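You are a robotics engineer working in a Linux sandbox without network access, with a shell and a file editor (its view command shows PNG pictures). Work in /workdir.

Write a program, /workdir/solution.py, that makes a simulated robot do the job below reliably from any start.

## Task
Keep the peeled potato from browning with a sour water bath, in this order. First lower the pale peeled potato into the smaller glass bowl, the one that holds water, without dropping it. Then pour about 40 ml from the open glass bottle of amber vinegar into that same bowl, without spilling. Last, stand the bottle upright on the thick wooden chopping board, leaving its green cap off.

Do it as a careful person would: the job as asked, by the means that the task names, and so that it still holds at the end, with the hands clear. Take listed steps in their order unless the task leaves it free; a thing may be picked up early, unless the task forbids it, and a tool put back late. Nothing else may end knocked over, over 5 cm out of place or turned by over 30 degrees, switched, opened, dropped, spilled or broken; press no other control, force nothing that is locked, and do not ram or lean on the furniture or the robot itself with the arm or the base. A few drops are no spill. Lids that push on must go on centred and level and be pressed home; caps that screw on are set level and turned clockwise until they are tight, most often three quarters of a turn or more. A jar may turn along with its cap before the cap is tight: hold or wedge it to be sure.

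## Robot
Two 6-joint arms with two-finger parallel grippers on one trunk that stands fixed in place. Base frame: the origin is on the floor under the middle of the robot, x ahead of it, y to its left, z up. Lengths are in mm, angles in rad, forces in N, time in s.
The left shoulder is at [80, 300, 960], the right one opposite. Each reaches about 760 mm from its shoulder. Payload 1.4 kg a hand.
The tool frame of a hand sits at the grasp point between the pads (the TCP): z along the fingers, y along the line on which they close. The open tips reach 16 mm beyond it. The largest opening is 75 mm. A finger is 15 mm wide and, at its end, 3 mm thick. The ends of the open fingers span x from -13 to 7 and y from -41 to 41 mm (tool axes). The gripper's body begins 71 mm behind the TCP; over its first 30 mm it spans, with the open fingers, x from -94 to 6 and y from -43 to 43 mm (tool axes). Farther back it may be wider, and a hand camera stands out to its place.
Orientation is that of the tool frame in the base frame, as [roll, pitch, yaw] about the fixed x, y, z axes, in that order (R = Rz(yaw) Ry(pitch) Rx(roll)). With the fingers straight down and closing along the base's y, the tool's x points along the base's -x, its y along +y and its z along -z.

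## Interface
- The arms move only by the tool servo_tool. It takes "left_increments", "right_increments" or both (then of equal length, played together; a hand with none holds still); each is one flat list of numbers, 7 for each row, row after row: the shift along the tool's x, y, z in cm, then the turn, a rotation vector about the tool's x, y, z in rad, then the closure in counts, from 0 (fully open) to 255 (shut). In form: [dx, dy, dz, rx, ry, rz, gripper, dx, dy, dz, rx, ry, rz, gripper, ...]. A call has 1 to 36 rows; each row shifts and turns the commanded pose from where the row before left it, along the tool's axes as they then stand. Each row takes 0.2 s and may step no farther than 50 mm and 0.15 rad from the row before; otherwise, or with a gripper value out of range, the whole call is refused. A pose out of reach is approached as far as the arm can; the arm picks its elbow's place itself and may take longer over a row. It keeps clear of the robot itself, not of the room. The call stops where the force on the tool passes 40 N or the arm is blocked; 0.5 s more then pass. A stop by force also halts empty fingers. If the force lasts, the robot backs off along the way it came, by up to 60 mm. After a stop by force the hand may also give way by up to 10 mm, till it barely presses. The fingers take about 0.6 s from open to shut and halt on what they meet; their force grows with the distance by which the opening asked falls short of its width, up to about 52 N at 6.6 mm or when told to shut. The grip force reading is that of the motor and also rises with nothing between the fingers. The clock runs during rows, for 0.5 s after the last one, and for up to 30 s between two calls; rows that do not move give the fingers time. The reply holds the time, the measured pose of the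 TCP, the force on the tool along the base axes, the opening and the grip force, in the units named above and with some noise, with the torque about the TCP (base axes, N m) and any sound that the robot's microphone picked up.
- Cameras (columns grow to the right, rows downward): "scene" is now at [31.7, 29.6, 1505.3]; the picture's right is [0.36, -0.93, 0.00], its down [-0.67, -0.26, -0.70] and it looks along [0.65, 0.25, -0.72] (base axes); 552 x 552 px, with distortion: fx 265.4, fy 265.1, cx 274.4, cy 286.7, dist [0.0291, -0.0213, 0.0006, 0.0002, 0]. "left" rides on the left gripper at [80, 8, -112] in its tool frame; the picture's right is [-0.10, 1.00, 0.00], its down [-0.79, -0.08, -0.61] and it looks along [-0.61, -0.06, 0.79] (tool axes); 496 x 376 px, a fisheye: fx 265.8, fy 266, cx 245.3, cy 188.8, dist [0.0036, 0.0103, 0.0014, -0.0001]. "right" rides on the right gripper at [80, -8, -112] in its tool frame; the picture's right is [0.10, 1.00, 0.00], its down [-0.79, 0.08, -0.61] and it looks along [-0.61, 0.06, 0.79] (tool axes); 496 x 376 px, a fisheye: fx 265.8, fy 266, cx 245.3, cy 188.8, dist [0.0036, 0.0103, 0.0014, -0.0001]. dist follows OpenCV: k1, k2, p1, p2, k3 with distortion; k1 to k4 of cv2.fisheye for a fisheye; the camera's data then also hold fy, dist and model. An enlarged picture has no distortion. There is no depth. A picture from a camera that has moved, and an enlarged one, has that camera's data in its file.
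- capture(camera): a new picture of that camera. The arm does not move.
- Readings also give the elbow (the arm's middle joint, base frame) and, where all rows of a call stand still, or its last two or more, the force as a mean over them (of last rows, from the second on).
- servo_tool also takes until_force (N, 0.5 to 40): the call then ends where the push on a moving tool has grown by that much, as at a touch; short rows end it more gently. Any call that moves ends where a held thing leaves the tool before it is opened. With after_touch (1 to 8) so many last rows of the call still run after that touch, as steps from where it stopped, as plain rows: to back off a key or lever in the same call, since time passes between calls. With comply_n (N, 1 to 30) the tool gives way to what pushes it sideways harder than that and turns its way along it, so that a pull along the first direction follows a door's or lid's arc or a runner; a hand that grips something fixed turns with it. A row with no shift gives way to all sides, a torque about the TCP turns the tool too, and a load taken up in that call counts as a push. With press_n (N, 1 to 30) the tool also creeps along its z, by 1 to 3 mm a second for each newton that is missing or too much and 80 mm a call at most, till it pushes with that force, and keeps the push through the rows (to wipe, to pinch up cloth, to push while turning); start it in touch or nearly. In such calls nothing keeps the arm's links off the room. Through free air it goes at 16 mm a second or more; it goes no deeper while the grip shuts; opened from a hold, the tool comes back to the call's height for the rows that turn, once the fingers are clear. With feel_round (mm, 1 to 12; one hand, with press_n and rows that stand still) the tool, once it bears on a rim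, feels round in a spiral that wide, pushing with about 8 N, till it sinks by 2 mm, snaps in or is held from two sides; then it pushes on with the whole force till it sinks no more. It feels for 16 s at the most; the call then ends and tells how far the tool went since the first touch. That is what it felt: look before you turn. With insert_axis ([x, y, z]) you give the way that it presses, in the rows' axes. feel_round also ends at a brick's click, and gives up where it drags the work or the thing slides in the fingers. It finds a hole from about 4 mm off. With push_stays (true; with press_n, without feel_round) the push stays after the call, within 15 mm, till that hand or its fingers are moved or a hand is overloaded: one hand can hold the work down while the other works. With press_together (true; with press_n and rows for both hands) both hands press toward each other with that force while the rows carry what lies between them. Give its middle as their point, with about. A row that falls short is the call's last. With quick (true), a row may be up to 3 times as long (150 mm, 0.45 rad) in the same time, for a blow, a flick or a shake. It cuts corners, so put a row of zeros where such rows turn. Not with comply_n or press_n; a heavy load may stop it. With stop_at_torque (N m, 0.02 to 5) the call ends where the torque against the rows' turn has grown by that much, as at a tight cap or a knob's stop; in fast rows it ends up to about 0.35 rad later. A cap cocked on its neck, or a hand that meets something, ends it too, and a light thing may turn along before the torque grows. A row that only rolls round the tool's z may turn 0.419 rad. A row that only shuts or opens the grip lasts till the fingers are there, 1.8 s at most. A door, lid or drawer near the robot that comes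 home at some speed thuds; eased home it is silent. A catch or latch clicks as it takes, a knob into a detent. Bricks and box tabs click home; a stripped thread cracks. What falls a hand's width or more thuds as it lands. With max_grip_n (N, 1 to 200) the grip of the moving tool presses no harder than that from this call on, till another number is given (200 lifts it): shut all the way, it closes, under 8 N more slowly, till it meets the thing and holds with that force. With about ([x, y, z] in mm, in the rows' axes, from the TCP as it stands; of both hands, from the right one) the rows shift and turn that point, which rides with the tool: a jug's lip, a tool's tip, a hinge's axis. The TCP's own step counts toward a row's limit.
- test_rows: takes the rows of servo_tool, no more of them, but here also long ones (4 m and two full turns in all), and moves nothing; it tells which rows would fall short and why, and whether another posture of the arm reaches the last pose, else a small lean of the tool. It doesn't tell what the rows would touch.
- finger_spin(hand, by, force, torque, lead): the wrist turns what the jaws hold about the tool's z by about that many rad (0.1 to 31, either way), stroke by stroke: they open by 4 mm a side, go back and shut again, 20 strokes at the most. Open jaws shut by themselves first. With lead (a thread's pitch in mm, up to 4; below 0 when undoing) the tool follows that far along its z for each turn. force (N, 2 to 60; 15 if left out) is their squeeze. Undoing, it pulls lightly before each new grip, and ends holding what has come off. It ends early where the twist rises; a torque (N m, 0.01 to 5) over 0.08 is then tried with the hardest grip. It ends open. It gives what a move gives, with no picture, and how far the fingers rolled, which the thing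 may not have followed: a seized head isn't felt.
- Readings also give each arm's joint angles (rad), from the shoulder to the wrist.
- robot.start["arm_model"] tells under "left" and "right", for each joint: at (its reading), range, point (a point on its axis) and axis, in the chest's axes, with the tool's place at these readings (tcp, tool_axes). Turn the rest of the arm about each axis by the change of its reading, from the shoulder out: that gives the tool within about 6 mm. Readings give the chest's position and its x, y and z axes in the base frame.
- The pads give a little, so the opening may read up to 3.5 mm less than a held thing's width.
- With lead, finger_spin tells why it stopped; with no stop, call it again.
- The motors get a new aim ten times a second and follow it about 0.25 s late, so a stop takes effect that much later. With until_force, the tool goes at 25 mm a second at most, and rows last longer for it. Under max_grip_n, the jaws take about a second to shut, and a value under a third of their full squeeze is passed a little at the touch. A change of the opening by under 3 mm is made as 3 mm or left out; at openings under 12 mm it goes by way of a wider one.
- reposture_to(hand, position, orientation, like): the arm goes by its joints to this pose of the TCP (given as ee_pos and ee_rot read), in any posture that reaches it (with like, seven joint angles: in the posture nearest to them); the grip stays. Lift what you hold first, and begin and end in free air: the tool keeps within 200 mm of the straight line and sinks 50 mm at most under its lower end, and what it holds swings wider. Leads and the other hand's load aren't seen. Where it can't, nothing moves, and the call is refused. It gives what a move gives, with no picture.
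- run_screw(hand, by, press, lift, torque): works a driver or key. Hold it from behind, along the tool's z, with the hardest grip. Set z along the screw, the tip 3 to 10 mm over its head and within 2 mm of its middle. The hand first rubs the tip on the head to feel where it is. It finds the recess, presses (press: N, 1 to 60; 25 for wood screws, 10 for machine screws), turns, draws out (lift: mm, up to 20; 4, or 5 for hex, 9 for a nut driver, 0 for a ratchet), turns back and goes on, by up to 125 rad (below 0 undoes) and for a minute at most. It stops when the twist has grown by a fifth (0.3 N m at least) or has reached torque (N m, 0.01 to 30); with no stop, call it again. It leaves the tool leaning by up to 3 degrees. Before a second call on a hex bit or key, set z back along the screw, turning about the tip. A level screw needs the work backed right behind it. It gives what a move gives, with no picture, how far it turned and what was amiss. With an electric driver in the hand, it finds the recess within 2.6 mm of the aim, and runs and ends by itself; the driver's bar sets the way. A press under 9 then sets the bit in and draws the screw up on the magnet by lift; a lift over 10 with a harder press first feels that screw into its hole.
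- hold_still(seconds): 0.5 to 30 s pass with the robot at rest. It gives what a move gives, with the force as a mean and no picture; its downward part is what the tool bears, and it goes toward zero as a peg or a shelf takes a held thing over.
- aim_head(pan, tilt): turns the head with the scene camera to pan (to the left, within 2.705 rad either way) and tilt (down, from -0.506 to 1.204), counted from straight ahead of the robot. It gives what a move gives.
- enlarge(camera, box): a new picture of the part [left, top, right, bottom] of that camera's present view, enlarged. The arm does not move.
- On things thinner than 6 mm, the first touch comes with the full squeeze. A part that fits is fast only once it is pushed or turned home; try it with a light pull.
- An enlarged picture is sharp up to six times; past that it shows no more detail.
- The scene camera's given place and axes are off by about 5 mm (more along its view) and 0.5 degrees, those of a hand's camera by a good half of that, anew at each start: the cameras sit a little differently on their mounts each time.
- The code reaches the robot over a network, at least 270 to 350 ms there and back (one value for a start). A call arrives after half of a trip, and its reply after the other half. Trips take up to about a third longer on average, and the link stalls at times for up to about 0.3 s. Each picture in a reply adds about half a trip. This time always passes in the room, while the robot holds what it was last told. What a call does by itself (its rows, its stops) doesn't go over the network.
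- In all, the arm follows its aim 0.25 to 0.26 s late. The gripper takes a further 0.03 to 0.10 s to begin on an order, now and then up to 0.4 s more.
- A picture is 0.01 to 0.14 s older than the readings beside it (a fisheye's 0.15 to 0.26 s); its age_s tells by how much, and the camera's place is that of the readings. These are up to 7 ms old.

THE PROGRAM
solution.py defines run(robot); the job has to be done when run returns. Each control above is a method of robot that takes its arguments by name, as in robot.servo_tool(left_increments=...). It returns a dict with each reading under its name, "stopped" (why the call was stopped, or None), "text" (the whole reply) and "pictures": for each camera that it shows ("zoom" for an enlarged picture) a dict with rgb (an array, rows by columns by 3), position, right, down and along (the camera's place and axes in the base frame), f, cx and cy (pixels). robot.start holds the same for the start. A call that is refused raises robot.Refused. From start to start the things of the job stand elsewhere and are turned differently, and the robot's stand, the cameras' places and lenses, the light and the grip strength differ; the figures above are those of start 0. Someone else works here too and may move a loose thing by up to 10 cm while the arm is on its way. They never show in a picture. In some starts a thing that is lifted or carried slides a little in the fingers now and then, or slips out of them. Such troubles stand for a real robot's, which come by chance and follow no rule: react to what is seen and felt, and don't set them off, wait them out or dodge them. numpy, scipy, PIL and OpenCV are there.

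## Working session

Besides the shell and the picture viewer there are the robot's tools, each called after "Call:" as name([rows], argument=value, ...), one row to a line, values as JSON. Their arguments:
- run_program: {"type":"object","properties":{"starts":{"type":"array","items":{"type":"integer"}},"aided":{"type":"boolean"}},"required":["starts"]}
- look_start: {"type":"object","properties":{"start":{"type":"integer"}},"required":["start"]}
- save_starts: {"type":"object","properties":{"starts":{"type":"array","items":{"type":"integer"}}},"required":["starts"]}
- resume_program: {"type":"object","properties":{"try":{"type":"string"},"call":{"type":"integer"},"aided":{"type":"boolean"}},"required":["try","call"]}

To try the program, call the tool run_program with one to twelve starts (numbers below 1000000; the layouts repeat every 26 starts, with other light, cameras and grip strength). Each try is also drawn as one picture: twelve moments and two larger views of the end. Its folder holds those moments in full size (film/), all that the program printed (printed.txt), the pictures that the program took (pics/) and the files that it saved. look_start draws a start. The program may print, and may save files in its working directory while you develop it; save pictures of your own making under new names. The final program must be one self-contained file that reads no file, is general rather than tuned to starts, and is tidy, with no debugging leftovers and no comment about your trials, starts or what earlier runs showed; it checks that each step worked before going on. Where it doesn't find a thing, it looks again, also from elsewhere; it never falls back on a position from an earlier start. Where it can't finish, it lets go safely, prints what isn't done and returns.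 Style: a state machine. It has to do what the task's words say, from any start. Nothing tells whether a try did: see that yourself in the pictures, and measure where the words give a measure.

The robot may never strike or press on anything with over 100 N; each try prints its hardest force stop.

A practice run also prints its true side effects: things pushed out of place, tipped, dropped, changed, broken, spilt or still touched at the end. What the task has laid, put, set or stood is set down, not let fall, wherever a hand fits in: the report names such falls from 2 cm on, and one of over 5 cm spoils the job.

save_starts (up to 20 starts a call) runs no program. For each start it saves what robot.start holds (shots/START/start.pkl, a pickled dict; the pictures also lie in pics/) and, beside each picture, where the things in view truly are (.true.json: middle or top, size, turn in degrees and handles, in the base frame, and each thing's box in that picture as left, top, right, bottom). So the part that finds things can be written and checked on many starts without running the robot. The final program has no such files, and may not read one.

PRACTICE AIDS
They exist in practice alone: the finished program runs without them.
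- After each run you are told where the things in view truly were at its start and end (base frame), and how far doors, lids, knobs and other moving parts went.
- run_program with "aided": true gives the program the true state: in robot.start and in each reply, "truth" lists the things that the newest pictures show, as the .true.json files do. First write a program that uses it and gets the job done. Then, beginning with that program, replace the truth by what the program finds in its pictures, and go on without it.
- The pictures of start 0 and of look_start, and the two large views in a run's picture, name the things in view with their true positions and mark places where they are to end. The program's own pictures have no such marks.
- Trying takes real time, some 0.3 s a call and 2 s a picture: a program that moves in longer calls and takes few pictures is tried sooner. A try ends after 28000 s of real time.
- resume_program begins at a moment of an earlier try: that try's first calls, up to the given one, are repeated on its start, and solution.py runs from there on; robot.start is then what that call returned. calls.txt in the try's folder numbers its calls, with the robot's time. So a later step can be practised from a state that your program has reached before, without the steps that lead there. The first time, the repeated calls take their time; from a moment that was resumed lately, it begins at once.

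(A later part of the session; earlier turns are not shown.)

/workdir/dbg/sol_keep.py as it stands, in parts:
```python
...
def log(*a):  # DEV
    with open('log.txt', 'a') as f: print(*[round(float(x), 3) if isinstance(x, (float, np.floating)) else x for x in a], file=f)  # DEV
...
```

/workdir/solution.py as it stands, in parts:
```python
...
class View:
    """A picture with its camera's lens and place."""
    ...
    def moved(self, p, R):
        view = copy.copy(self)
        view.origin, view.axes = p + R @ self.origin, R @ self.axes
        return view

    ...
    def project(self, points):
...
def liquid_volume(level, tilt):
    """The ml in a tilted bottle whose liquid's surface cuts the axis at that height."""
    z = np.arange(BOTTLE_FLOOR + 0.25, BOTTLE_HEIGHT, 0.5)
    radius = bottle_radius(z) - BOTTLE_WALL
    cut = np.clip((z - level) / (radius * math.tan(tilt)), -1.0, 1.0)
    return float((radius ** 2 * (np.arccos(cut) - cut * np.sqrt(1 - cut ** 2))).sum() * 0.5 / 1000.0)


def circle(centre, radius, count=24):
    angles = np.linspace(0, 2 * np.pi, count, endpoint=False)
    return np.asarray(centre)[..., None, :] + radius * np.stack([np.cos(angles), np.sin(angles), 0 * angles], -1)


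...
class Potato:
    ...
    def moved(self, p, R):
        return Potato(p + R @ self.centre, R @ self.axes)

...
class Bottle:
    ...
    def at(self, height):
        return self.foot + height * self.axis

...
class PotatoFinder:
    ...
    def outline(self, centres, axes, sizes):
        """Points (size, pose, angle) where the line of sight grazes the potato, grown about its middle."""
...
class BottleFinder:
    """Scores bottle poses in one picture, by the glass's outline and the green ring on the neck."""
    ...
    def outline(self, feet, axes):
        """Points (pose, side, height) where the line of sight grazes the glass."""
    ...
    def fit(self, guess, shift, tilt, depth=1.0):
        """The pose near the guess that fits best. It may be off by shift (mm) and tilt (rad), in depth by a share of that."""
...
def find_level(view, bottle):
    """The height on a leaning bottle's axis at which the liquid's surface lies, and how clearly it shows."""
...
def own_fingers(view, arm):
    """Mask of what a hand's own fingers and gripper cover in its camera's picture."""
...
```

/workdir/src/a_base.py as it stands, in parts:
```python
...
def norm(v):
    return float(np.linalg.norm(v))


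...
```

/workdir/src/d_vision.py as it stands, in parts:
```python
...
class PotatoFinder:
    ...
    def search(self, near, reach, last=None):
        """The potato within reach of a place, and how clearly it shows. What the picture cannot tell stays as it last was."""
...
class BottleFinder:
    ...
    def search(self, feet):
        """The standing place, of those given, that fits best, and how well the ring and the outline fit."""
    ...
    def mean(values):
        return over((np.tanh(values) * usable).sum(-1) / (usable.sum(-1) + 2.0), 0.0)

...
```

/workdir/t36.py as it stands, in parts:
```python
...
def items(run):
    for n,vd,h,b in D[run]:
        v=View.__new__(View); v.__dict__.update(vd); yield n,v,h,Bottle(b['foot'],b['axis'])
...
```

```bash
cd /workdir; sed -n '/^class BottleFinder/,$p' src/d_vision.py | cut -c1-170
```

```text
class BottleFinder:
    """Scores bottle poses in one picture, by the glass's outline and the green ring on the neck."""

    HEIGHTS = np.linspace(8.0, 208.0, 80)
    RUN = 5

    def __init__(self, view, hidden=None):
        self.view = view
        self.colours = log_colours(view, 0.7)
        self.green = np.clip(self.colours[..., 1] - self.colours[..., 0] + 0.05, 0.0, 0.45) / 0.45
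        self.free = np.ones(self.green.shape, np.float32) if hidden is None else (~hidden).astype(np.float32)

    def _frame(self, feet, axes):
        """For each pose: the camera's height along the axis, its distance, the ways toward it and across."""
        to_camera = self.view.origin - feet
        height = (to_camera * axes).sum(-1, keepdims=True)
        toward = to_camera - height * axes
        distance = np.linalg.norm(toward, axis=-1, keepdims=True)
        return height, distance, toward / distance, np.cross(axes, toward / distance)

    def outline(self, feet, axes):
        """Points (pose, side, height) where the line of sight grazes the glass."""
        height, distance, toward, across = self._frame(feet, axes)
        z = self.HEIGHTS
        r, slope = bottle_radius(z), (bottle_radius(z + 3) - bottle_radius(z - 3)) / 6
        sine = np.clip((r + slope * (height - z)) / distance, -0.98, 0.98)
        middle = feet[:, None] + z[:, None] * axes[:, None] + (r * sine)[..., None] * toward[:, None]
        half = (r * np.sqrt(1 - sine ** 2))[..., None] * across[:, None]
        return np.stack([middle - half, middle + half], 1)

    def arc(self, feet, axes, z, radius, angles):
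        """Points on the near side of a circle round the bottle."""
        _, _, toward, across = self._frame(feet, axes)
        around = np.cos(angles)[:, None] * toward[:, None] + np.sin(angles)[:, None] * across[:, None]
        return (feet + z * axes)[:, None] + radius * around

    def _usable(self, pixels):
        return sample(self.free, pixels) * self.view.shows(pixels, 1)

    def _edges(self, points):
        pixels = self.view.project(points)
        normal = unit(np.gradient(pixels, axis=-2))[..., ::-1] * [1, -1]
        step = sample(self.colours, pixels + normal) - sample(self.colours, pixels - normal)
        runs = step.reshape(len(points), -1, self.RUN, 3).mean(2)
        usable = self._usable(pixels).reshape(len(points), -1, self.RUN).min(-1)
        strength = np.sqrt(np.linalg.norm(runs, axis=-1) / 0.5)
        return (np.tanh(strength) * usable + 0.4 * (1 - usable)).mean(-1)

    def ring_score(self, feet, axes):
        pixels = [self.view.project(self.arc(feet, axes, RING_HEIGHT + rise, RING_RADIUS - 0.5, np.linspace(-1.3, 1.3, 11)))
                  for rise in (-5.5, 0.0, 4.5)]
        below, on, above = (sample(self.green, p) for p in pixels)
        return ((on - 0.5 * (below + above)) * self._usable(pixels[1])).mean(-1)

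    def outline_score(self, feet, axes):
        return self._edges(self.outline(feet, axes))

    def base_score(self, feet, axes):
        return self._edges(self.arc(feet, axes, 1.5, 30.8, np.linspace(-1.1, 1.1, 20)))

    def search(self, feet):
        """The standing place, of those given, that fits best, and how well the ring and the outline fit."""
        rises = np.repeat([0.0, -6.0, 6.0], len(feet))
        feet = np.tile(feet, (3, 1)) + rises[:, None] * UP
        ring = np.concatenate([self.ring_score(part, UP + 0 * part) for part in np.array_split(feet, len(feet) // 5000 + 1)])
        likely = np.argsort(-ring)[:1500]
        scores = 0.5 * ring[likely] + self.outline_score(feet[likely], UP + 0 * feet[likely]) - 0.008 * np.abs(rises[likely])
        start = feet[likely[scores.argmax()]]
        return self.fit(Bottle(start), 2.0, 0.01)

    def fit(self, guess, shift, tilt, depth=1.0):
        """The pose near the guess that fits best. It may be off by shift (mm) and tilt (rad), in depth by a share of that."""
        toward, across = (way[0] for way in self._frame(guess.foot[None], guess.axis[None])[2:])
        ways = np.array([guess.axis, across, toward])
        spread = np.array([shift, shift, shift * depth, tilt, tilt * depth])
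        pivot = 120.0

        def poses(trials):
            axes = unit(guess.axis + trials[:, 3:] @ ways[1:])
            return guess.at(pivot) + trials[:, :3] @ ways - pivot * axes, axes

        def score(trials):
            feet, axes = poses(trials)
            return (self.outline_score(feet, axes) + 0.5 * self.ring_score(feet, axes)
                    + 0.1 * self.base_score(feet, axes) - 0.004 * ((trials / spread) ** 2).sum(-1))

        trials = np.random.default_rng(1).normal(size=(2000, 5)) * spread
        starts = trials[np.argsort(-score(trials))[:3]]
        best = max((climb(score, start, spread * 0.3) for start in starts), key=lambda found: found[1])[0]
        feet, axes = poses(climb(score, best, np.minimum(spread * 0.2, [1, 1, 1, 0.008, 0.008]), 7)[0][None])
        return Bottle(feet[0], axes[0]), float(self.ring_score(feet, axes)[0]), float(self.outline_score(feet, axes)[0])


def find_level(view, bottle):
    """The height on a leaning bottle's axis at which the liquid's surface lies, and how clearly it shows."""
    colours = log_colours(view, 0.6)
    low = unit(bottle.axis * bottle.axis[2] - UP)
    near = np.cross(bottle.axis, low)
    near *= np.sign(near @ (view.origin - bottle.foot))
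    levels, share = np.arange(85.0, 185.0, 0.1), np.linspace(0.4, 0.9, 20)
    z = levels[:, None] + 0 * share
    for _ in range(8):
        radius = bottle_radius(z) - BOTTLE_WALL
        z = levels[:, None] + math.tan(bottle.tilt) * share * radius
    around = share[:, None] * low + np.sqrt(1 - share ** 2)[:, None] * near
    lines = bottle.foot + z[..., None] * bottle.axis + radius[..., None] * around
    usable = np.clip((z - LABEL_TOP - 3.0) / 2.0, 0.0, 1.0)

    def step(above, below):
        """By how much red and blue are brighter above each line than below it."""
        change = sample(colours, view.project(lines + above * UP)) - sample(colours, view.project(lines - below * UP))
        return change[..., 0], change[..., 2]

    def mean(values):
        return over((np.tanh(values) * usable).sum(-1) / (usable.sum(-1) + 2.0), 0.0)

    red, blue = step(2.0, 2.0)
    sharp = mean(step(0.6, 0.6)[1] / 0.25)
    scores = np.sqrt(sharp * mean(np.minimum(blue, 2.0 * (blue - red)) / 0.3))
    peak = np.flatnonzero(scores >= np.maximum(0.75 * scores.max(), ndimage.maximum_filter1d(scores, 51))).max()
    weights = over(sharp, 0.6 * sharp[peak]) * (np.abs(levels - levels[peak]) < 2.0)
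    level = float(weights @ levels / max(weights.sum(), 1e-9))

    # Churned liquid reads too high; it shows by a deeper amber or by a dark band at its top.
    amber = sample(colours[..., 0] - colours[..., 2], view.project(lines))
    deep = (z > LABEL_TOP + 2.5) & (z < LABEL_TOP + 8.5)
    depth = np.percentile(amber[deep], 75) - np.median(amber[peak:peak + 120])
    band = np.median(step(2.0, 1.5)[0][peak])
    log('level', level, scores[peak], scores[np.abs(levels - levels[peak]) > 3].max(), 'depth', depth, 'band', band)  # DEV
    return level - 2.7 * bool(depth > 0.8 or band > 0.34), float(scores[peak])
```

```bash
cd /workdir; for r in runs/03[3-9]_* runs/04[0-2]_*; do grep '^sight' $r/log.txt 2>/dev/null | awk -v r=$r '$NF<0.52{print r, $0}'; done; ls runs/045_start286277/ | head -40 | tr '\n' ' '; grep -n "^class View" -A40 src/a_base.py | head -70; cat runs/044_start286277/pics/111_zoom.json | head -c 700; ls *.py
```

```text
runs/038_start147 sight [-9.  21.9 -3.5] [ 0.5 -1. ] -0.002 0.407
runs/038_start147 sight [-1.1  1.6 -0.7] [ 0. -0.] 0.0 0.515
runs/038_start147 sight [  4.   -5.5 -13.9] [-0.9 -1.5] 0.191 0.45
runs/038_start2 sight [ -0.3 -18.1  -9.3] [0.4 1. ] 0.19 0.466
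runs/038_start7 sight [  6.8 -17.3   6. ] [-1.   2.2] 0.0 0.373
runs/038_start7 sight [ 3.7  3.3 -1.2] [0.3 0.1] 0.0 0.515
runs/039_start147 sight [ -9.3  21.2 -10.3] [ 0.1 -0.3] 0.017 0.4
runs/039_start147 sight [-1.1  1.3 -0.6] [ 0. -0.] 0.0 0.519
runs/039_start147 sight [  1.9 -11.1 -10.8] [1.6 0.5] 0.231 0.488
runs/039_start2 sight [ -6.9 -13.2 -14. ] [0.1 0.5] 0.188 0.482
runs/039_start7 sight [  6.1 -17.5   5.6] [-0.5  2.5] 0.0 0.374
runs/039_start7 sight [ 3.6  2.3 -0.3] [0.6 0.5] 0.0 0.447
calls.txt film film.png joints.txt k001_head.pkl k002_zoom.pkl k003_zoom.pkl k004_zoom.pkl k005_zoom.pkl k006_zoom.pkl k007_left.pkl k008_left.pkl k009_left.pkl k010_left.pkl k011_zoom.pkl k012_left.pkl k013_left.pkl k014_head.pkl k015_zoom.pkl k016_zoom.pkl k017_zoom.pkl k018_zoom.pkl k019_right.pkl k020_zoom.pkl k021_right.pkl k022_zoom.pkl k023_right.pkl k024_right.pkl k025_zoom.pkl k026_right.pkl k027_right.pkl k028_head.pkl k029_zoom.pkl k030_zoom.pkl k031_zoom.pkl k032_left.pkl k033_zoom.pkl k034_left.pkl k035_zoom.pkl k036_left.pkl 106:class View:
107-    """A picture with its camera's lens and place."""
108-
109-    def __init__(self, picture):
110-        self.rgb = picture["rgb"]
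111-        self.height, self.width = self.rgb.shape[:2]
112-        self.origin = np.array(picture["position"], float)
113-        axes = np.column_stack([picture["right"], picture["down"], picture["along"]])
114-        self.axes = Rotation.from_matrix(axes).as_matrix()
115-        self.focal = np.array([picture["f"], picture.get("fy", picture["f"])], float)
116-        self.centre = np.array([picture["cx"], picture["cy"]], float)
117-        self.dist = np.array(picture.get("dist", np.zeros(5)), float)
118-        self.fisheye = picture.get("model") == "fisheye"
119-
120-    def moved(self, p, R):
121-        view = copy.copy(self)
122-        view.origin, view.axes = p + R @ self.origin, R @ self.axes
123-        return view
124-
125-    def nudged(self, shift, spin):
126-        """The same picture, with its camera shifted and turned in place."""
127-        return self.moved(self.origin + shift - turn(spin) @ self.origin, turn(spin))
128-
129-    def box(self, points, margin):
130-        """The part of the picture, of the picture's own shape, that holds the points."""
131-        pixels, size = self.project(points).reshape(-1, 2), np.array([self.width, self.height])
132-        half = size / 2 * np.clip(((np.ptp(pixels, axis=0) + 2 * margin) / size).max(), 1 / 6, 1.0)
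133-        middle = np.clip((pixels.min(0) + pixels.max(0)) / 2, half, size - half)
134-        return [int(round(v)) for v in (*(middle - half), *(middle + half))]
135-
136-    def project(self, points):
137-        c = (np.asarray(points, float) - self.origin) @ self.axes
138-        k = self.dist
139-        if self.fisheye:
140-            r = np.maximum(np.hypot(c[..., 0], c[..., 1]), 1e-9)
141-            t = np.arctan2(r, c[..., 2])
142-            t2 = np.minimum(t * t, 2.5)
143-            xy = c[..., :2] * (t * (1 + t2 * (k[0] + t2 * (k[1] + t2 * (k[2] + t2 * k[3])))) / r)[..., None]
144-        else:
145-            depth = np.maximum(c[..., 2], 1e-3)
146-            x, y = c[..., 0] / depth, c[..., 1] / depth
{"position": [463.2, 40.4, 1118.6], "right": [-0.7006, 0.0502, -0.7118], "down": [-0.6762, -0.3651, 0.6399], "along": [-0.2278, 0.9296, 0.2897], "f": 502.6, "cx": 220.7, "cy": 465.2, "age_s": 0.188}dv.py
e1.py
e10.py
e11.py
e12.py
e13.py
e14.py
e15.py
e16.py
e2.py
e3.py
e4.py
e5.py
e6.py
e7.py
e8.py
e9.py
ed.py
kin.py
mont.py
mont_end.py
solution.py
t1.py
t10.py
t11.py
t12.py
t13.py
t14.py
t15.py
t16.py
t17.py
t18.py
t19.py
t2.py
t20.py
t21.py
t22.py
t23.py
t24.py
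t25.py
t26.py
t27.py
t28.py
t29.py
t3.py
t30.py
t31.py
t32.py
t33.py
t34.py
t35.py
t35b.py
t36.py
t37.py
t38.py
t39.py
t4.py
t40.py
t41.py
t42.py
t43.py
t44.py
t45.py
t46.py
t47.py
t48.py
t49.py
t5.py
t50.py
t51.py
t52.py
t53.py
t54.py
t55.py
t56.py
t57.py
t58.py
t59.py
t6.py
t60.py
t61.py
t62.py
t63.py
t64.py
t65.py
t66.py
t67.py
t68.py
t69.py
t7.py
t70.py
t71.py
t8.py
t9.py
tab.py
```

```bash
cd /workdir; cat > t72.py <<'E'
import sys, json, glob, pickle, importlib.util, numpy as np
from PIL import Image
import solution as S
def load(f):
    p=json.load(open(f[:-4]+'.json')); p['rgb']=np.array(Image.open(f).convert('RGB')); return S.View(p)
# reference: bottle in the camera frame from the dev run
hs=sorted(glob.glob('runs/045_start286277/k*_holder.pkl'))
h=pickle.load(open(hs[0],'rb')); n=int(hs[0].split('/k')[-1][:3])
print(sorted(glob.glob('runs/045_start286277/k%03d*'%(n-1))))
z=pickle.load(open(glob.glob('runs/045_start286277/k%03d*'%(n-1))[0],'rb')); print(type(z), list(z)[:12] if isinstance(z,dict) else None)
b=S.Bottle(h['held']['foot'],h['held']['axis']).moved(*h['pose']); print(b.foot,b.axis)
d='runs/044_start286277/pics/'
prev=None
for k in (111,119,128,140,147,154,162,173,184):
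    v=load(d+'%03d_zoom.png'%k)
    f=S.BottleFinder(v)
    if prev is None:
        best=None
        rng=np.random.default_rng(0)
        for t in range(12):
            g=S.Bottle(b.foot+rng.normal(size=3)*15,b.axis)
            r=f.fit(g,15.0,0.05,0.7)
            if best is None or r[1]*0.5+r[2]>best[1]*0.5+best[2]: best=r
        prev=best[0]
    bb,ring,o=f.fit(prev,6.0,0.03,0.03); prev=bb
    lv,seen=S.find_level(v,bb)
    print(k,np.round(bb.foot,1),round(np.degrees(bb.tilt),2),round(ring,2),round(o,2),round(lv,2),round(seen,2),round(float(S.liquid_volume(lv,bb.tilt)),1))
E
python3 t72.py
```

```text
['runs/045_start286277/k041_right.pkl']
<class 'dict'> ['view', 'pose', 'reading', 'held']
[ 393.71465391  399.77489426 1022.19255797] [ 0.62645377 -0.02439929  0.7790766 ]
111 [ 395.7  414.3 1044.8] 38.99 0.88 0.64 129.18 0.78 342.7
119 [ 397.1  414.3 1043.8] 38.87 0.89 0.65 128.73 0.77 341.5
128 [ 397.5  414.2 1043.1] 38.58 0.89 0.67 130.54 0.79 346.2
140 [ 397.8  414.2 1043.3] 38.86 0.9 0.65 128.85 0.77 341.9
147 [ 398.6  414.3 1043.2] 38.8 0.89 0.68 125.98 0.82 334.4
154 [ 399.   414.3 1042.6] 38.55 0.9 0.66 121.09 0.9 321.5
162 [ 399.6  414.4 1044. ] 38.57 0.9 0.64 115.13 0.84 305.2
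173 [ 399.8  414.5 1044. ] 38.66 0.89 0.64 115.11 0.84 305.2
184 [ 400.2  414.4 1043.5] 38.68 0.88 0.64 110.82 0.75 293.2
```

```bash
cd /workdir; ls runs/045_start286277/pics/*.png | xargs -n1 basename | tr '\n' ' '; cat > t73.py <<'E'
import sys, json, glob, pickle, numpy as np
from PIL import Image
import solution as S
def load(f):
    p=json.load(open(f[:-4]+'.json')); p['rgb']=np.array(Image.open(f).convert('RGB')); return S.View(p)
hs=sorted(glob.glob('runs/045_start286277/k*_holder.pkl'))
h=pickle.load(open(hs[0],'rb'))
z=pickle.load(open('runs/045_start286277/k041_right.pkl','rb'))
zv=z['view']; zv=zv if isinstance(zv,dict) else vars(zv)
print(zv['origin'], zv['axes'].T)
# raw twin
for f in sorted(glob.glob('runs/045_start286277/pics/*_zoom.png')):
    v=load(f)
    if v.rgb.shape==zv['rgb'].shape and (v.rgb==zv['rgb']).all(): print(f, v.origin, v.axes.T); raw=v
R=zv['axes']@raw.axes.T; p=zv['origin']-R@raw.origin
from scipy.spatial.transform import Rotation
print('correction deg',np.degrees(Rotation.from_matrix(R).as_rotvec()), zv['origin']-raw.origin)
b=S.Bottle(h['held']['foot'],h['held']['axis']).moved(*h['pose'])
d='runs/044_start286277/pics/'
prev=None
for k in (111,119,128,140,147,154,162,173,184):
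    v=load(d+'%03d_zoom.png'%k).moved(p,R)
    f=S.BottleFinder(v)
    if prev is None:
        prev=f.fit(b,12.0,0.035,0.5)[0]
    bb,ring,o=f.fit(prev,6.0,0.03,0.03); prev=bb
    lv,seen=S.find_level(v,bb)
    print(k,np.round(bb.foot,1),round(np.degrees(bb.tilt),2),round(ring,2),round(o,2),round(lv,2),round(seen,2),round(float(S.liquid_volume(lv,bb.tilt)),1))
E
python3 t73.py
```

```text
000_left.png 000_right.png 000_scene.png 005_scene.png 006_zoom.png 007_zoom.png 008_zoom.png 009_zoom.png 010_zoom.png 013_left.png 016_left.png 018_left.png 025_left.png 026_zoom.png 030_left.png 035_left.png 039_scene.png 040_zoom.png 041_zoom.png 042_zoom.png 043_zoom.png 046_right.png 048_zoom.png 050_right.png 052_zoom.png 053_right.png 060_right.png 061_zoom.png 066_right.png 072_right.png 076_scene.png 077_zoom.png 078_zoom.png 079_zoom.png 082_left.png 084_zoom.png 085_left.png 089_zoom.png 090_left.png 092_left.png 093_zoom.png 097_left.png 098_zoom.png 102_zoom.png 103_zoom.png 114_zoom.png 115_zoom.png 121_zoom.png 122_zoom.png 128_zoom.png 129_zoom.png 138_zoom.png 139_zoom.png 147_zoom.png 148_zoom.png 155_zoom.png 156_zoom.png 160_zoom.png 163_zoom.png 168_left.png 172_scene.png 173_zoom.png 174_zoom.png 175_zoom.png [ 461.91002647   33.7488739  1110.98132096] [[-0.70048057  0.04103345 -0.71249086]
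 [-0.68364082 -0.32513776  0.65339166]
 [-0.20484676  0.944776    0.25580482]]
runs/045_start286277/pics/102_zoom.png [ 466.1   38.5 1119.2] [[-0.6866257   0.04995906 -0.72529252]
 [-0.68983847 -0.35969451  0.62828557]
 [-0.22949518  0.9317317   0.28143917]]
correction deg [-1.83780867  1.17796342 -1.16770476] [-4.18997353 -4.7511261  -8.21867904]
111 [ 395.   394.8 1019.8] 39.46 0.83 0.66 134.94 0.8 357.0
119 [ 395.8  394.9 1019.6] 39.72 0.84 0.65 134.38 0.8 355.5
128 [ 396.7  394.9 1019.2] 39.34 0.84 0.67 135.27 0.83 357.8
140 [ 396.8  394.8 1019.2] 39.6 0.86 0.65 134.21 0.8 355.2
147 [ 397.5  394.9 1019. ] 39.52 0.85 0.68 131.12 0.84 347.5
154 [ 398.   394.8 1018.7] 39.37 0.85 0.67 126.51 0.9 335.7
162 [ 398.   394.7 1019.3] 39.42 0.85 0.64 121.98 0.86 323.8
173 [ 398.5  394.6 1019.5] 39.44 0.85 0.65 121.54 0.86 322.6
184 [ 398.7  394.6 1018.9] 39.46 0.83 0.65 117.79 0.82 312.5
```

```bash
cd /workdir; echo "near-view shifts (mm) and outline scores, unfaked dev runs:"; for r in runs/03[3-7]_* runs/04[015]_*; do grep '^sight' $r/log.txt 2>/dev/null | awk 'NR%2==0' | sed 's/\[ */[/g' | tr -d '[]' | awk -v r=$r '{printf "%.1f %.3f %s\n", sqrt($2*$2+$3*$3+$4*$4), $NF, r}'; done > near.txt; wc -l near.txt; sort -k1 -n -r near.txt | head -8; echo; sort -k2 -n near.txt | head -8; grep -n "def own_fingers" -A12 src/*.py | cut -c1-170; grep -n "def look" -A14 src/g_arm.py | cut -c1-170; grep -n "def stood" -A8 src/c_things.py;  grep -n "def climb" -A16 src/a_base.py
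```

```text
near-view shifts (mm) and outline scores, unfaked dev runs:
43 near.txt
6.3 0.674 runs/041_start5527
5.8 0.513 runs/045_start286277
4.4 0.595 runs/041_start260019
4.3 0.641 runs/041_start731205
4.1 0.644 runs/035_start44
3.8 0.657 runs/041_start48213
3.8 0.619 runs/037_start132
3.8 0.554 runs/041_start664428

5.8 0.513 runs/045_start286277
1.8 0.527 runs/037_start147
1.6 0.535 runs/041_start473390
2.5 0.543 runs/041_start129876
2.6 0.543 runs/037_start144
3.8 0.554 runs/041_start664428
2.9 0.558 runs/036_start112
3.7 0.560 runs/037_start145
src/e_register.py:93:def own_fingers(view, arm):
src/e_register.py-94-    """Mask of what a hand's own fingers and gripper cover in its camera's picture."""
src/e_register.py-95-    h = arm.opening / 2
src/e_register.py-96-    finger = np.array([[8, h - 1, 17], [-7, h - 1, 17], [8, h + 5, 17], [8, h + 24, -55], [8, h - 1, -70], [-62, h - 1, -70]])
src/e_register.py-97-    rack = np.array([[x, y, z] for x in (8.0, -90.0) for y in (-60.0, 0.0, 60.0) for z in (-65.0, -100.0)])
src/e_register.py-98-    mask = np.zeros((view.height, view.width), np.uint8)
src/e_register.py-99-    p, R = arm.pose
src/e_register.py-100-    for part in (finger, finger * [1, -1, 1], rack):
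src/e_register.py-101-        pixels = np.clip(view.project(p + part @ R.T), -3000, 3000)
src/e_register.py-102-        cv2.fillConvexPoly(mask, cv2.convexHull(np.round(pixels).astype(np.int32)), 1)
src/e_register.py-103-    return mask > 0
187:    def look(self, at=None):
188-        """The hand camera's picture, truly placed; enlarged round the points that are given."""
189-        if at is None:
190-            view = View(self.robot.capture(camera=self.side)["pictures"][self.side])
191-            R = view.axes @ self.camera.axes.T
192-            self.reading = (view.origin - R @ self.camera.origin, R)
193-        else:
194-            box = self.camera.nudged(self.mount, np.zeros(3)).moved(*self.pose).box(at, 16)
195-            view = View(self.robot.enlarge(camera=self.side, box=box)["pictures"]["zoom"])
196-        view = view.moved(*inverse(*self.reading))
197-        if self.mount is None:
198-            self.mount = mount_shift(view)
199-        view = view.nudged(self.mount, np.zeros(3)).moved(*self.pose)
200-        keep(self.side, dict(view=vars(view), pose=self.pose, reading=self.reading, held=self.held and vars(self.held)))  # DEV
201-        return view
46:    def stood(self, bottle, axis=UP):
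47-        """The bottle set on the board or the table with the given axis, its body staying where it is."""
48-        return Bottle(self.put(bottle.at(110.0) - 110.0 * axis), axis)
49-
50-    def distance(self, points):
51-        side, above = self.outside(points), points[..., 2] - BOARD_TOP
52-        return np.hypot(np.maximum(side, 0), np.maximum(above, 0)) + np.minimum(np.maximum(side, above), 0)
53-
54-
```

```bash
cd /workdir; cat > t74.py <<'E'
import sys, json, glob, pickle, numpy as np, cv2, types
from PIL import Image
import solution as S
def load(f):
    p=json.load(open(f[:-4]+'.json')); p['rgb']=np.array(Image.open(f).convert('RGB')); return S.View(p)
def kview(f):
    z=pickle.load(open(f,'rb')); v=S.View.__new__(S.View); v.__dict__.update(z['view']); return v,z
v45,z=kview('runs/045_start286277/k023_right.pkl')
arm=types.SimpleNamespace(opening=75.0,pose=z['pose'])
mask=S.own_fingers(v45,arm)
# the bottle as sighted from the stand-off
vf,zf=kview('runs/045_start286277/k021_right.pkl')
far=S.BottleFinder(vf,S.own_fingers(vf,types.SimpleNamespace(opening=75.0,pose=zf['pose']))).fit(S.Bottle(np.array([721.8,-43.4,921.])),8.0,0.025,0.7)
print('far',far[0].foot,far[1:])
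tiles=[]
for name in ('045','044/053','044/071'):
    v=S.View.__new__(S.View); v.__dict__.update(vars(v45))
    if name!='045': v.rgb=np.array(Image.open('runs/044_start286277/pics/%s_right.png'%name[-3:]).convert('RGB'))
    f=S.BottleFinder(v,mask)
    g=S.Bottle(np.array([far[0].at(110)[0],far[0].at(110)[1],921.]))
    for lee in ((2.0,0.008,0.3),(5.0,0.015,0.3),(8.0,0.025,0.7)):
        b,r,o=f.fit(g,*lee)
        print(name,lee,np.round(b.at(100)-g.at(100),1),np.round(np.degrees(b.axis[:2]),1),round(r,2),round(o,3))
        im=cv2.resize(v.rgb,None,fx=2,fy=2,interpolation=cv2.INTER_CUBIC)
        for p in v.project(f.outline(b.foot[None],b.axis[None])).reshape(-1,2): cv2.circle(im,(int(p[0]*2+.5),int(p[1]*2+.5)),1,(255,0,255),-1)
        tiles.append(im[:640,300:720])
Image.fromarray(np.vstack([np.hstack(tiles[0:3]),np.hstack(tiles[3:6])])).save('m.png')
E
python3 t74.py
```

```text
far [715.67019756 -34.73146066 940.7571013 ] (0.2988593280315399, 0.627524733543396)
045 (2.0, 0.008, 0.3) [-2.1  4.4 -1.3] [ 0.2 -0.3] 0.0 0.505
045 (5.0, 0.015, 0.3) [-2.9  4.  -3.5] [ 0.2 -0.2] 0.0 0.526
045 (8.0, 0.025, 0.7) [12.4 16.2 -6. ] [0.6 0.6] 0.0 0.677
044/053 (2.0, 0.008, 0.3) [-0.5  0.9  2.2] [ 0. -0.] 0.0 0.449
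044/053 (5.0, 0.015, 0.3) [-0.5  8.4  1.4] [ 0.2 -0.8] 0.0 0.545
044/053 (8.0, 0.025, 0.7) [ 5.9 14.  -0.9] [0.4 1.1] 0.0 0.669
044/071 (2.0, 0.008, 0.3) [-0.5  0.2 -1.2] [ 0.1 -0.1] 0.0 0.443
044/071 (5.0, 0.015, 0.3) [-1.9  8.4  2.7] [-0.  -0.2] 0.0 0.539
044/071 (8.0, 0.025, 0.7) [ 4.6 13.5  0.1] [0.4 1.4] 0.0 0.671
```

View /workdir/m.png

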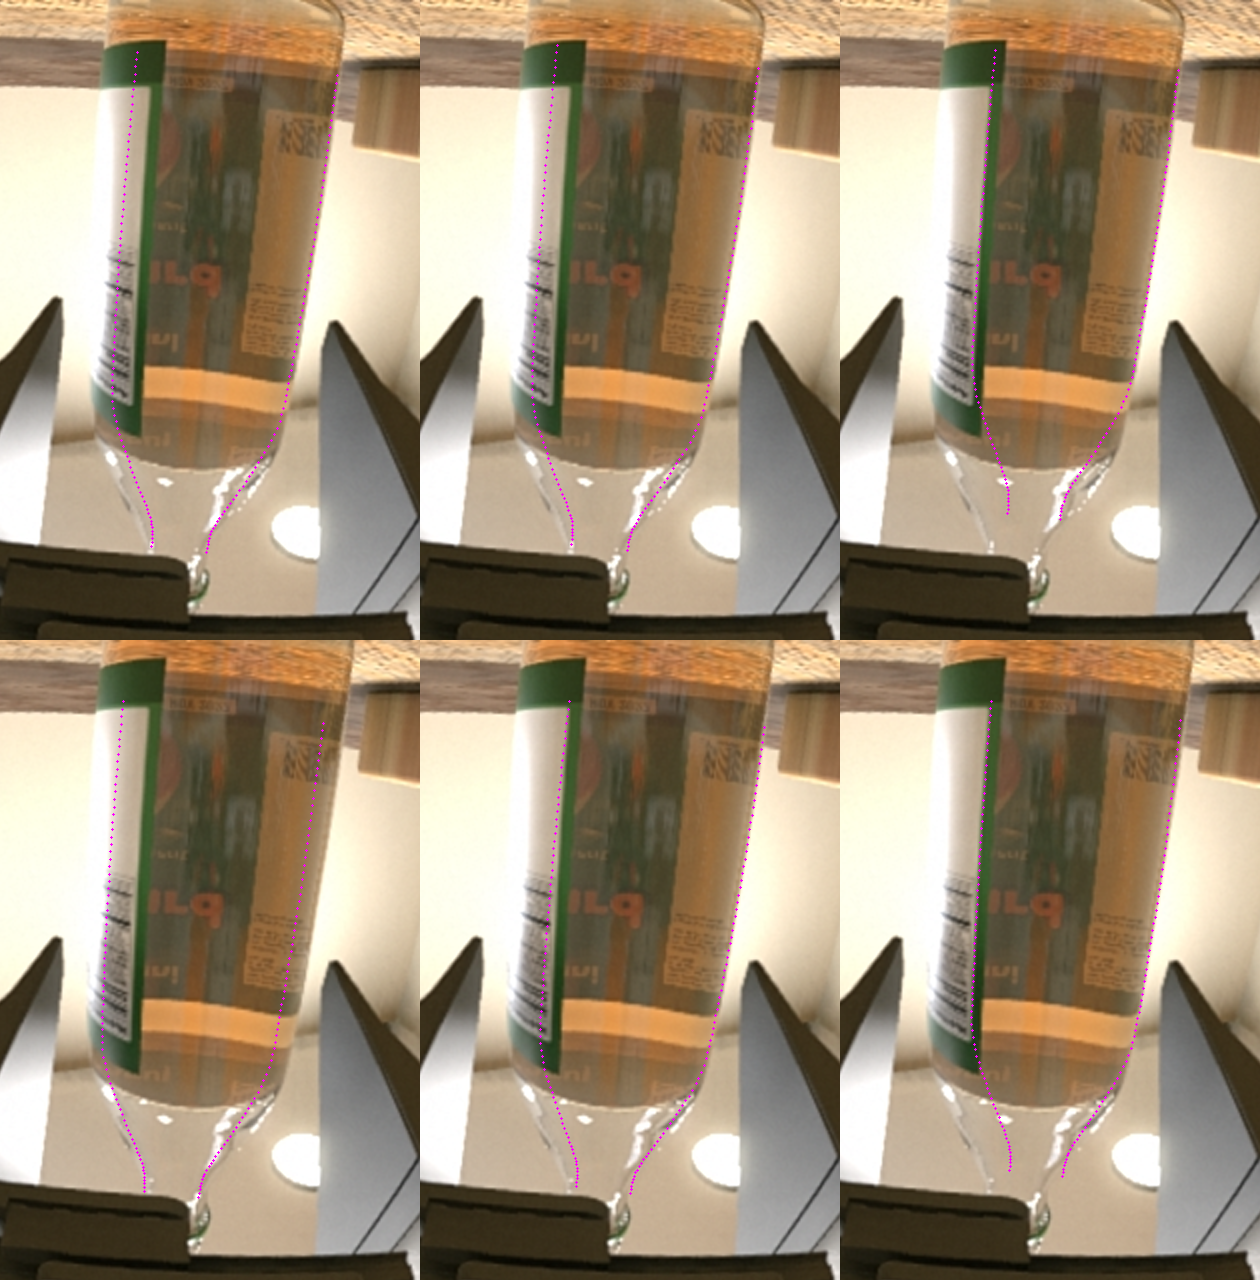

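```bash
cd /workdir; for r in runs/03[3-7]_* runs/04[015]_*; do [ -f $r/log.txt ] && echo "$r $(grep '^grip' $r/log.txt | awk '{printf "%s ",$2}') | $(grep '^bottle' $r/log.txt | head -2 | sed 's/\[ */[/' | tr -d '[]' | awk '{printf "(%s %s %s) ",$2,$3,$4}') | $(grep '^sight' $r/log.txt | sed 's/\[ */[/g' | tr -d '[]' | awk '{printf "(%s %s %s o%s) ",$2,$3,$4,$NF}')"; done | cut -c6-; ls shots | wc -l; grep -n "STANDOFF\|NEAR_BOTTLE\|^def beside" -A0 src/*.py | head; grep -n "^def beside" -A10 src/*.py | cut -c1-170; grep -n "def take" -A22 src/g_arm.py | cut -c1-170
```

```text
034_start42  |  | 
035_start42 51.2 63.0  | (596.6 -51.6 919.5) (594.2 -51.4 919.7)  | (-0.5 -2.9 10. o0.601) (1.6 2.9 1.2 o0.603) 
035_start44 52.8 63.0  | (569.6 4.2 919.2) (575.1 -1.3 918.8)  | (2. -0.7 12.2 o0.708) (-0. 3.2 -2.5 o0.644) 
036_start105 51.1 62.0 63.6  | (650.3 -163.6 919.4) (650.2 -163.6 919.6)  | (1.2 3.4 18.3 o0.74) (0.9 -1.3 -0.7 o0.667) (-10.3 -0.4 14.2 o0.675) (0.3 -0.1 -1.2 o0.634) 
036_start109 52.6 64.1  | (482.9 -99.3 920.6) (483.5 -99.6 921.2)  | (3.6 -3.3 10.4 o0.6) (1.9 2.4 1.5 o0.564) 
036_start110 52.9 64.3  | (489.9 -87.9 918.9) (488.6 -87.6 920.2)  | (8.4 -5.6 9.6 o0.645) (1.1 0.9 2.2 o0.597) 
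036_start112 52.5 63.0  | (552.1 -107.4 920.6) (549.6 -105.9 921.2)  | (0. -4.2 8.8 o0.661) (1.3 1.6 2. o0.558) 
036_start115 53.2 64.3 63.1  | (652.8 -105.3 920.1) (652.3 -105.1 920.9)  | (11.8 0.5 1.6 o0.74) (-0.8 2.4 -2.3 o0.661) (-2.5 -5.7 5.8 o0.659) (1.8 0.3 0.2 o0.593) 
036_start117 52.5 63.4  | (578.5 -130.2 921.) (577.2 -129.9 922.5)  | (4.9 -5. 7. o0.622) (1.8 2.7 1.1 o0.633) 
037_start130 51.5 63.9  | (485.1 -48.8 920.) (485.2 -48.8 919.8)  | (3. -4.3 8.7 o0.678) (1.6 2.6 1.8 o0.648) 
037_start132 53.0 61.8  | (537.6 -150.4 921.9) (537.9 -150.6 921.5)  | (7.9 -10.4 21.6 o0.689) (-0.2 0.1 3.8 o0.619) 
037_start134 52.3 62.6 63.6  | (723.5 -91.8 919.9) (724.2 -91.9 919.4)  | (9. -3. 5.9 o0.678) (-0.2 0.3 -0.5 o0.64) (-3.5 -7.8 12.2 o0.676) (-1.7 -0.3 -1.5 o0.599) 
037_start137 52.3 61.7 63.8  | (662.7 -96.7 921.2) (663.4 -98.4 920.5)  | (6.9 6.8 14. o0.7) (-0.1 1.4 -2.3 o0.678) (-2. -2.5 16.7 o0.703) (0.5 0.9 -0.2 o0.607) 
037_start144 52.6 63.1  | (519.6 -104.2 922.9) (520.6 -104.5 921.1)  | (3.2 -1.1 14.2 o0.619) (1. 2.2 1. o0.543) 
037_start145 51.6 63.2 64.6  | (708.7 -31.3 918.1) (705.3 -31. 918.9)  | (12.5 -3.3 -4.1 o0.718) (-2.1 3.1 0. o0.56) (-0.6 -5.2 0.9 o0.699) (-0. -0.7 1.3 o0.661) 
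037_start147 51.3 63.2 63.5  | (689. -27.6 920.7) (693.5 -27.9 921.2)  | (5.8 -4.7 -0.3 o0.676) (-1.1 1.2 -0.7 o0.527) (1.5 -2.8 1.9 o0.66) (1.3 1.1 2. o0.632) 
037_start150 53.6 63.7  | (568.4 -133.4 919.8) (557.9 -132.4 920.2)  | (6. 3.7 13.1 o0.648) (1.8 1.2 1.1 o0.592) 
037_start152 52.1 63.1  | (506.8 -117.9 921.8) (505.9 -117.8 922.9)  | (5.9 -0.9 8.6 o0.648) (1.3 2.2 -0.5 o0.581) 
037_start153 51.6 63.6  | (588.7 -16.2 917.2) (588.8 -16.2 916.9)  | (0.5 -3.7 7.9 o0.735) (0.2 0.4 -0.2 o0.622) 
037_start154 51.6 63.2  | (484.2 -58.7 922.) (484.6 -58.8 921.5)  | (5.5 -6.1 7.2 o0.643) (0.8 2.2 2.6 o0.601) 
037_start155 52.8 63.3  | (425.2 -43.7 919.5) (432.3 -45.1 919.5)  | (-0.8 -3.7 8.5 o0.641) (0.6 1.3 2.6 o0.574) 
041_start129876 53.0 64.0  | (480.8 -88.4 920.6) (480.8 -88.4 920.6)  | (7.6 -1.7 12. o0.598) (0.1 0.6 2.4 o0.543) 
041_start260019 52.8 63.0  | (629.1 -112.9 921.8) (625.9 -112.7 921.6)  | (1.3 0.2 12.7 o0.599) (2.5 3.6 0. o0.595) 
041_start395561 51.7 63.6  | (593.5 -1.5 917.3) (596.5 -1.4 913.8)  | (-1.7 -3.5 10.5 o0.736) (-0.4 1.2 -0.7 o0.62) 
041_start473390 52.2 62.5  | (548. -101. 920.2) (547.6 -101. 920.5)  | (0.7 -2.6 9.8 o0.622) (0.6 0.1 1.5 o0.535) 
041_start48213 52.5 62.9 62.3  | (731.9 -63.8 922.) (732.2 -63.6 921.7)  | (5.4 -5.7 6.4 o0.692) (-1.4 3.5 0.2 o0.657) (5.9 -13. 20.4 o0.745) (1.2 0.6 -2.9 o0.659) 
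041_start517342 53.1 63.7  | (563.4 -142.5 921.) (563.2 -142.5 921.)  | (3.3 -1.7 10.4 o0.674) (1.6 1.6 2.4 o0.638) 
041_start5527 51.4 62.5 64.8  | (721.4 -43.3 920.7) (726.6 -43.5 915.7)  | (5.1 3.7 5.9 o0.755) (-2.2 4.8 3.4 o0.674) (-1.2 -3.8 3.3 o0.69) (-0.3 -0.9 0.7 o0.644) 
041_start664428 51.0 63.0  | (487.1 -63.1 920.8) (487.1 -63. 921.)  | (-3. -3.7 11.9 o0.613) (1.5 2.1 2.8 o0.554) 
041_start731205 52.4 61.9 63.5  | (661.9 -92.5 921.1) (658.8 -92. 921.2)  | (10.8 7.5 11.9 o0.709) (-0.6 2.9 3.1 o0.641) (-0.5 0.6 13.2 o0.68) (0.8 0.1 0.4 o0.617) 
041_start840653 52.5 63.7  | (592.3 -71.2 914.3) (575.6 -68.1 920.1)  | (7.6 -1.1 8. o0.655) (0.5 0.5 0.4 o0.593) 
041_start88004 53.1 63.7  | (552.2 -146.2 915.7) (552.4 -146.3 915.2)  | (-2.6 -3.9 9. o0.663) (1.5 1.2 2.7 o0.618) 
041_start902771 52.4 63.6  | (427.5 -44.6 915.5) (432.3 -46. 913.6)  | (-1.2 -3.5 4.9 o0.626) (0.2 0.8 2. o0.584) 
045_start286277 51.1 61.0 64.6  | (711.3 -43.9 919.8) (721.8 -43.4 912.7)  | (-7.9 7.7 19.7 o0.633) (-2.7 5.1 -0.5 o0.513) (-3.1 4.6 11.8 o0.659) (-0.1 -0.1 0.5 o0.62) 
40
src/f_plan.py:5:NEAR_BOTTLE, STANDOFF = 60.0, (140.0, 35.0)  # back from the grasp of a bottle, and up
--
src/f_plan.py:205:            poses = [beside(bottle, *grasp(trials), *off) for off in ((0, 0), (NEAR_BOTTLE, 0), STANDOFF, *BOTTLE_LIFT)]
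--
src/f_plan.py:300:def beside(bottle, R, height, back=0.0, up=0.0):
--
src/y_job.py:198:        standoff = beside(scene.bottle, *required(arm.planner.bottle_grasp(), "grasp of the bottle"), *STANDOFF)
--
src/y_job.py:203:        arm.go([beside(scene.bottle, *grasp, NEAR_BOTTLE)], speed=80.0)
--
src/f_plan.py:300:def beside(bottle, R, height, back=0.0, up=0.0):
src/f_plan.py-301-    """The pose that grasps a standing bottle at that height, drawn back level and raised."""
src/f_plan.py-302-    on_axis = bottle.foot + np.multiply.outer(height, bottle.axis)
src/f_plan.py-303-    return on_axis + up * UP + 5.0 * R[..., 2] - back * unit(R[..., 2] * [1, 1, 0]), R
src/f_plan.py-304-
src/f_plan.py-305-
src/f_plan.py-306-def carrying(p, R):
src/f_plan.py-307-    """The pose with the fingers dipped about their closing line, to carry the bottle."""
src/f_plan.py-308-    dip = over(lean_of(R), CARRYING_LEAN)
src/f_plan.py-309-    return p, turn(dip[..., None] * unit(np.cross(UP, R[..., 2]))) @ R
src/f_plan.py-310-
146:    def take(self, thing, force, lift):
147-        """Close on a thing that lies between the fingers, check its width, take up its weight and lift it."""
148-        self.set_grip(SHUT, 7, max_grip_n=force)
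149-        log('grip', self.opening, self.reply[self.side + '_finger_force'])  # DEV
150-        if not thing.WIDTHS[0] < self.opening < thing.WIDTHS[1]:
151-            raise Setback(f"the {self.side} hand missed its grasp")
152-        self.held, self.way_out = thing.moved(*inverse(*self.pose)), lift
153-        self.back_out()
154-        self.settle(15.0)
155-
156-    def set_down(self, pose, way_out, closure=OPEN):
157-        """Lower what is held from above a pose till it is borne, and let go. Gives it as it then stands."""
158-        p, R = pose
159-        near, down = (p + 20.0 * UP, R), (p - 3.0 * UP, R)
160-        lowering = paced(self.aim, [near], 50.0, 0.35) + paced(near, [down], 25.0)
161-        self.play(lowering + [down] * 12, np.linspace(self.weight, -2.0, 12))
162-        rise = self.pose[0][2] - p[2]
163-        log('borne at', rise)  # DEV
164-        if not -22.0 < rise < 45.0:
165-            raise Setback(f"the {self.side} hand found no footing for its load")
166-        self.play([(p + rise * UP, R)] * 4, np.linspace(-2.0, 0.0, 4))
167-        thing, self.held, self.way_out = self.held.moved(*self.pose), None, way_out
168-        self.set_grip(closure)
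```

```bash
cd /workdir; cat > t75.py <<'E'
import glob, json, re, pickle, numpy as np
truth={}
for d in glob.glob('shots/*'):
    s=int(d.split('/')[1])
    for f in glob.glob(d+'/pics/*.true.json'):
        j=json.load(open(f)); j=j if isinstance(j,list) else j.get('things',j)
        for t in j:
            if t['name']=='vinegar bottle': truth.setdefault(s%26,set()).add(tuple(np.round(t.get('middle',t.get('top')))))
print({k:len(v) for k,v in truth.items()})
rows=[]
for r in sorted(glob.glob('runs/03[3-7]_*')+glob.glob('runs/04[015]_*')):
    try: L=[l for l in open(r+'/log.txt') if l.startswith('bottle')][:2]
    except FileNotFoundError: continue
    s=int(r.split('start')[1])
    if s%26 not in truth or not L: continue
    T=np.array(list(truth[s%26])[0])
    z=pickle.load(open(sorted(glob.glob(r+'/k*_head.pkl'))[0],'rb')); z=z.get('view',z); o=z['origin']
    for l in L:
        p=np.array([float(x) for x in re.search(r'\[(.*?)\]',l).group(1).split()])
        m=p+[0,0,150]; q=m+(m-o)*(921-p[2])/(m[2]-o[2])
        u=(T-o)[:2]/np.linalg.norm((T-o)[:2])
        f=p+(p-o)*(921-p[2])/(p[2]-o[2])
        rows.append((s,T[0],p[2],(p-T)[:2]@u,(f-T)[:2]@u,(q-T)[:2]@u))
a=np.array(rows); np.set_printoptions(precision=1,suppress=True)
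print(len(a),'mean',a[:,3:].mean(0),'std',a[:,3:].std(0),'max',np.abs(a[:,3:]).max(0))
print(a[np.argsort(-np.abs(a[:,3]))[:10]])
E
python3 t75.py
```

```text
AttributeError: 'NoneType' object has no attribute 'rint'

The above exception was the direct cause of the following exception:

Traceback (most recent call last):
  File "/workdir/t75.py", line 8, in <module>
    if t['name']=='vinegar bottle': truth.setdefault(s%26,set()).add(tuple(np.round(t.get('middle',t.get('top')))))
                                                                           ~~~~~~~~^^^^^^^^^^^^^^^^^^^^^^^^^^^^^^
TypeError: loop of ufunc does not support argument 0 of type NoneType which has no callable rint method
```

```bash
cd /workdir; python3 - <<'E'
import json,glob
j=json.load(open(sorted(glob.glob('shots/*/pics/*scene*.true.json'))[0])); j=j if isinstance(j,list) else j.get('things',j)
print([t for t in j if t['name']=='vinegar bottle'])
E
sed -i "s/t.get('middle',t.get('top'))/[v for k,v in t.items() if 'middle' in k or 'pos' in k or 'cent' in k][0]/" t75.py; python3 t75.py 2>&1 | tail -15
```

```text
[{'name': 'vinegar bottle', 'centre': [475.0, -62.0, 1038.0], 'size': [66.0, 66.0, 233.0], 'yaw': 127.0, 'tilt': 0, 'foot_top_z': [921.0, 1155.0], 'box': [356, 269, 404, 350]}]
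{3: 1, 13: 1, 23: 1, 7: 1, 8: 1, 5: 1, 17: 1, 9: 1, 0: 1, 1: 1, 21: 1, 2: 1, 11: 1, 25: 1, 6: 1, 14: 1, 19: 1, 4: 1, 24: 1, 10: 1, 22: 1, 20: 1, 18: 1, 15: 1, 12: 1, 16: 1}
66 mean [6.4 5.2 4.8] std [9.5 9.3 9.3] max [29.9 28.3 27.8]
[[   105.     624.     919.4     29.9     28.2     27.6]
 [   105.     624.     919.6     29.8     28.3     27.8]
 [286277.     697.     912.7     25.1     15.6     12.4]
 [    44.     552.     918.8     23.1     21.2     20.5]
 [260019.     610.     921.8     19.5     20.3     20.6]
 [    42.     578.     919.5     18.6     17.1     16.6]
 [    44.     552.     919.2     17.6     16.      15.4]
 [   150.     549.     919.8     17.1     16.      15.6]
 [260019.     610.     921.6     16.3     16.9     17.1]
 [    42.     578.     919.7     16.1     14.9     14.5]]
```

```bash
cd /workdir; cat >> t75.py <<'E'
# error relative to the head's own estimate of the bowl (the frame that the hands are calibrated to)
d=a[0::2,3:]-a[1::2,3:]
print('repeatability between the two surveys: std',d.std(0),'max',np.abs(d).max(0))
big=np.abs(a[:,2]-921)>3
print(a[big])
E
python3 t75.py | tail -18; grep -n "def put" -A8 src/c_things.py
```

```text
 [260019.     610.     921.8     19.5     20.3     20.6]
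 [    42.     578.     919.5     18.6     17.1     16.6]
 [    44.     552.     919.2     17.6     16.      15.4]
 [   150.     549.     919.8     17.1     16.      15.6]
 [260019.     610.     921.6     16.3     16.9     17.1]
 [    42.     578.     919.7     16.1     14.9     14.5]]
repeatability between the two surveys: std [4.7 3.4 3.2] max [17.  11.5  9.8]
[[   153.     584.     917.2      5.       1.4      0.2]
 [   153.     584.     916.9      5.1      1.3     -0. ]
 [395561.     584.     917.3      9.3      5.9      4.7]
 [395561.     584.     913.8     12.3      5.6      3.3]
 [  5527.     715.     915.7     11.4      5.2      3.1]
 [840653.     585.     914.3      5.8     -0.5     -2.6]
 [ 88004.     549.     915.7      5.1      0.3     -1.3]
 [ 88004.     549.     915.2      5.3      0.1     -1.7]
 [902771.     418.     915.5      9.5      5.9      4.6]
 [902771.     418.     913.6     14.4      9.5      7.9]
 [286277.     697.     912.7     25.1     15.6     12.4]]
41:    def put(self, points):
42-        """The places under the points, on the board or on the table."""
43-        level = np.where(self.outside(points) < 0, BOARD_TOP, TABLE_TOP)
44-        return np.concatenate([points[..., :2], level[..., None]], -1)
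45-
46-    def stood(self, bottle, axis=UP):
47-        """The bottle set on the board or the table with the given axis, its body staying where it is."""
48-        return Bottle(self.put(bottle.at(110.0) - 110.0 * axis), axis)
49-
```

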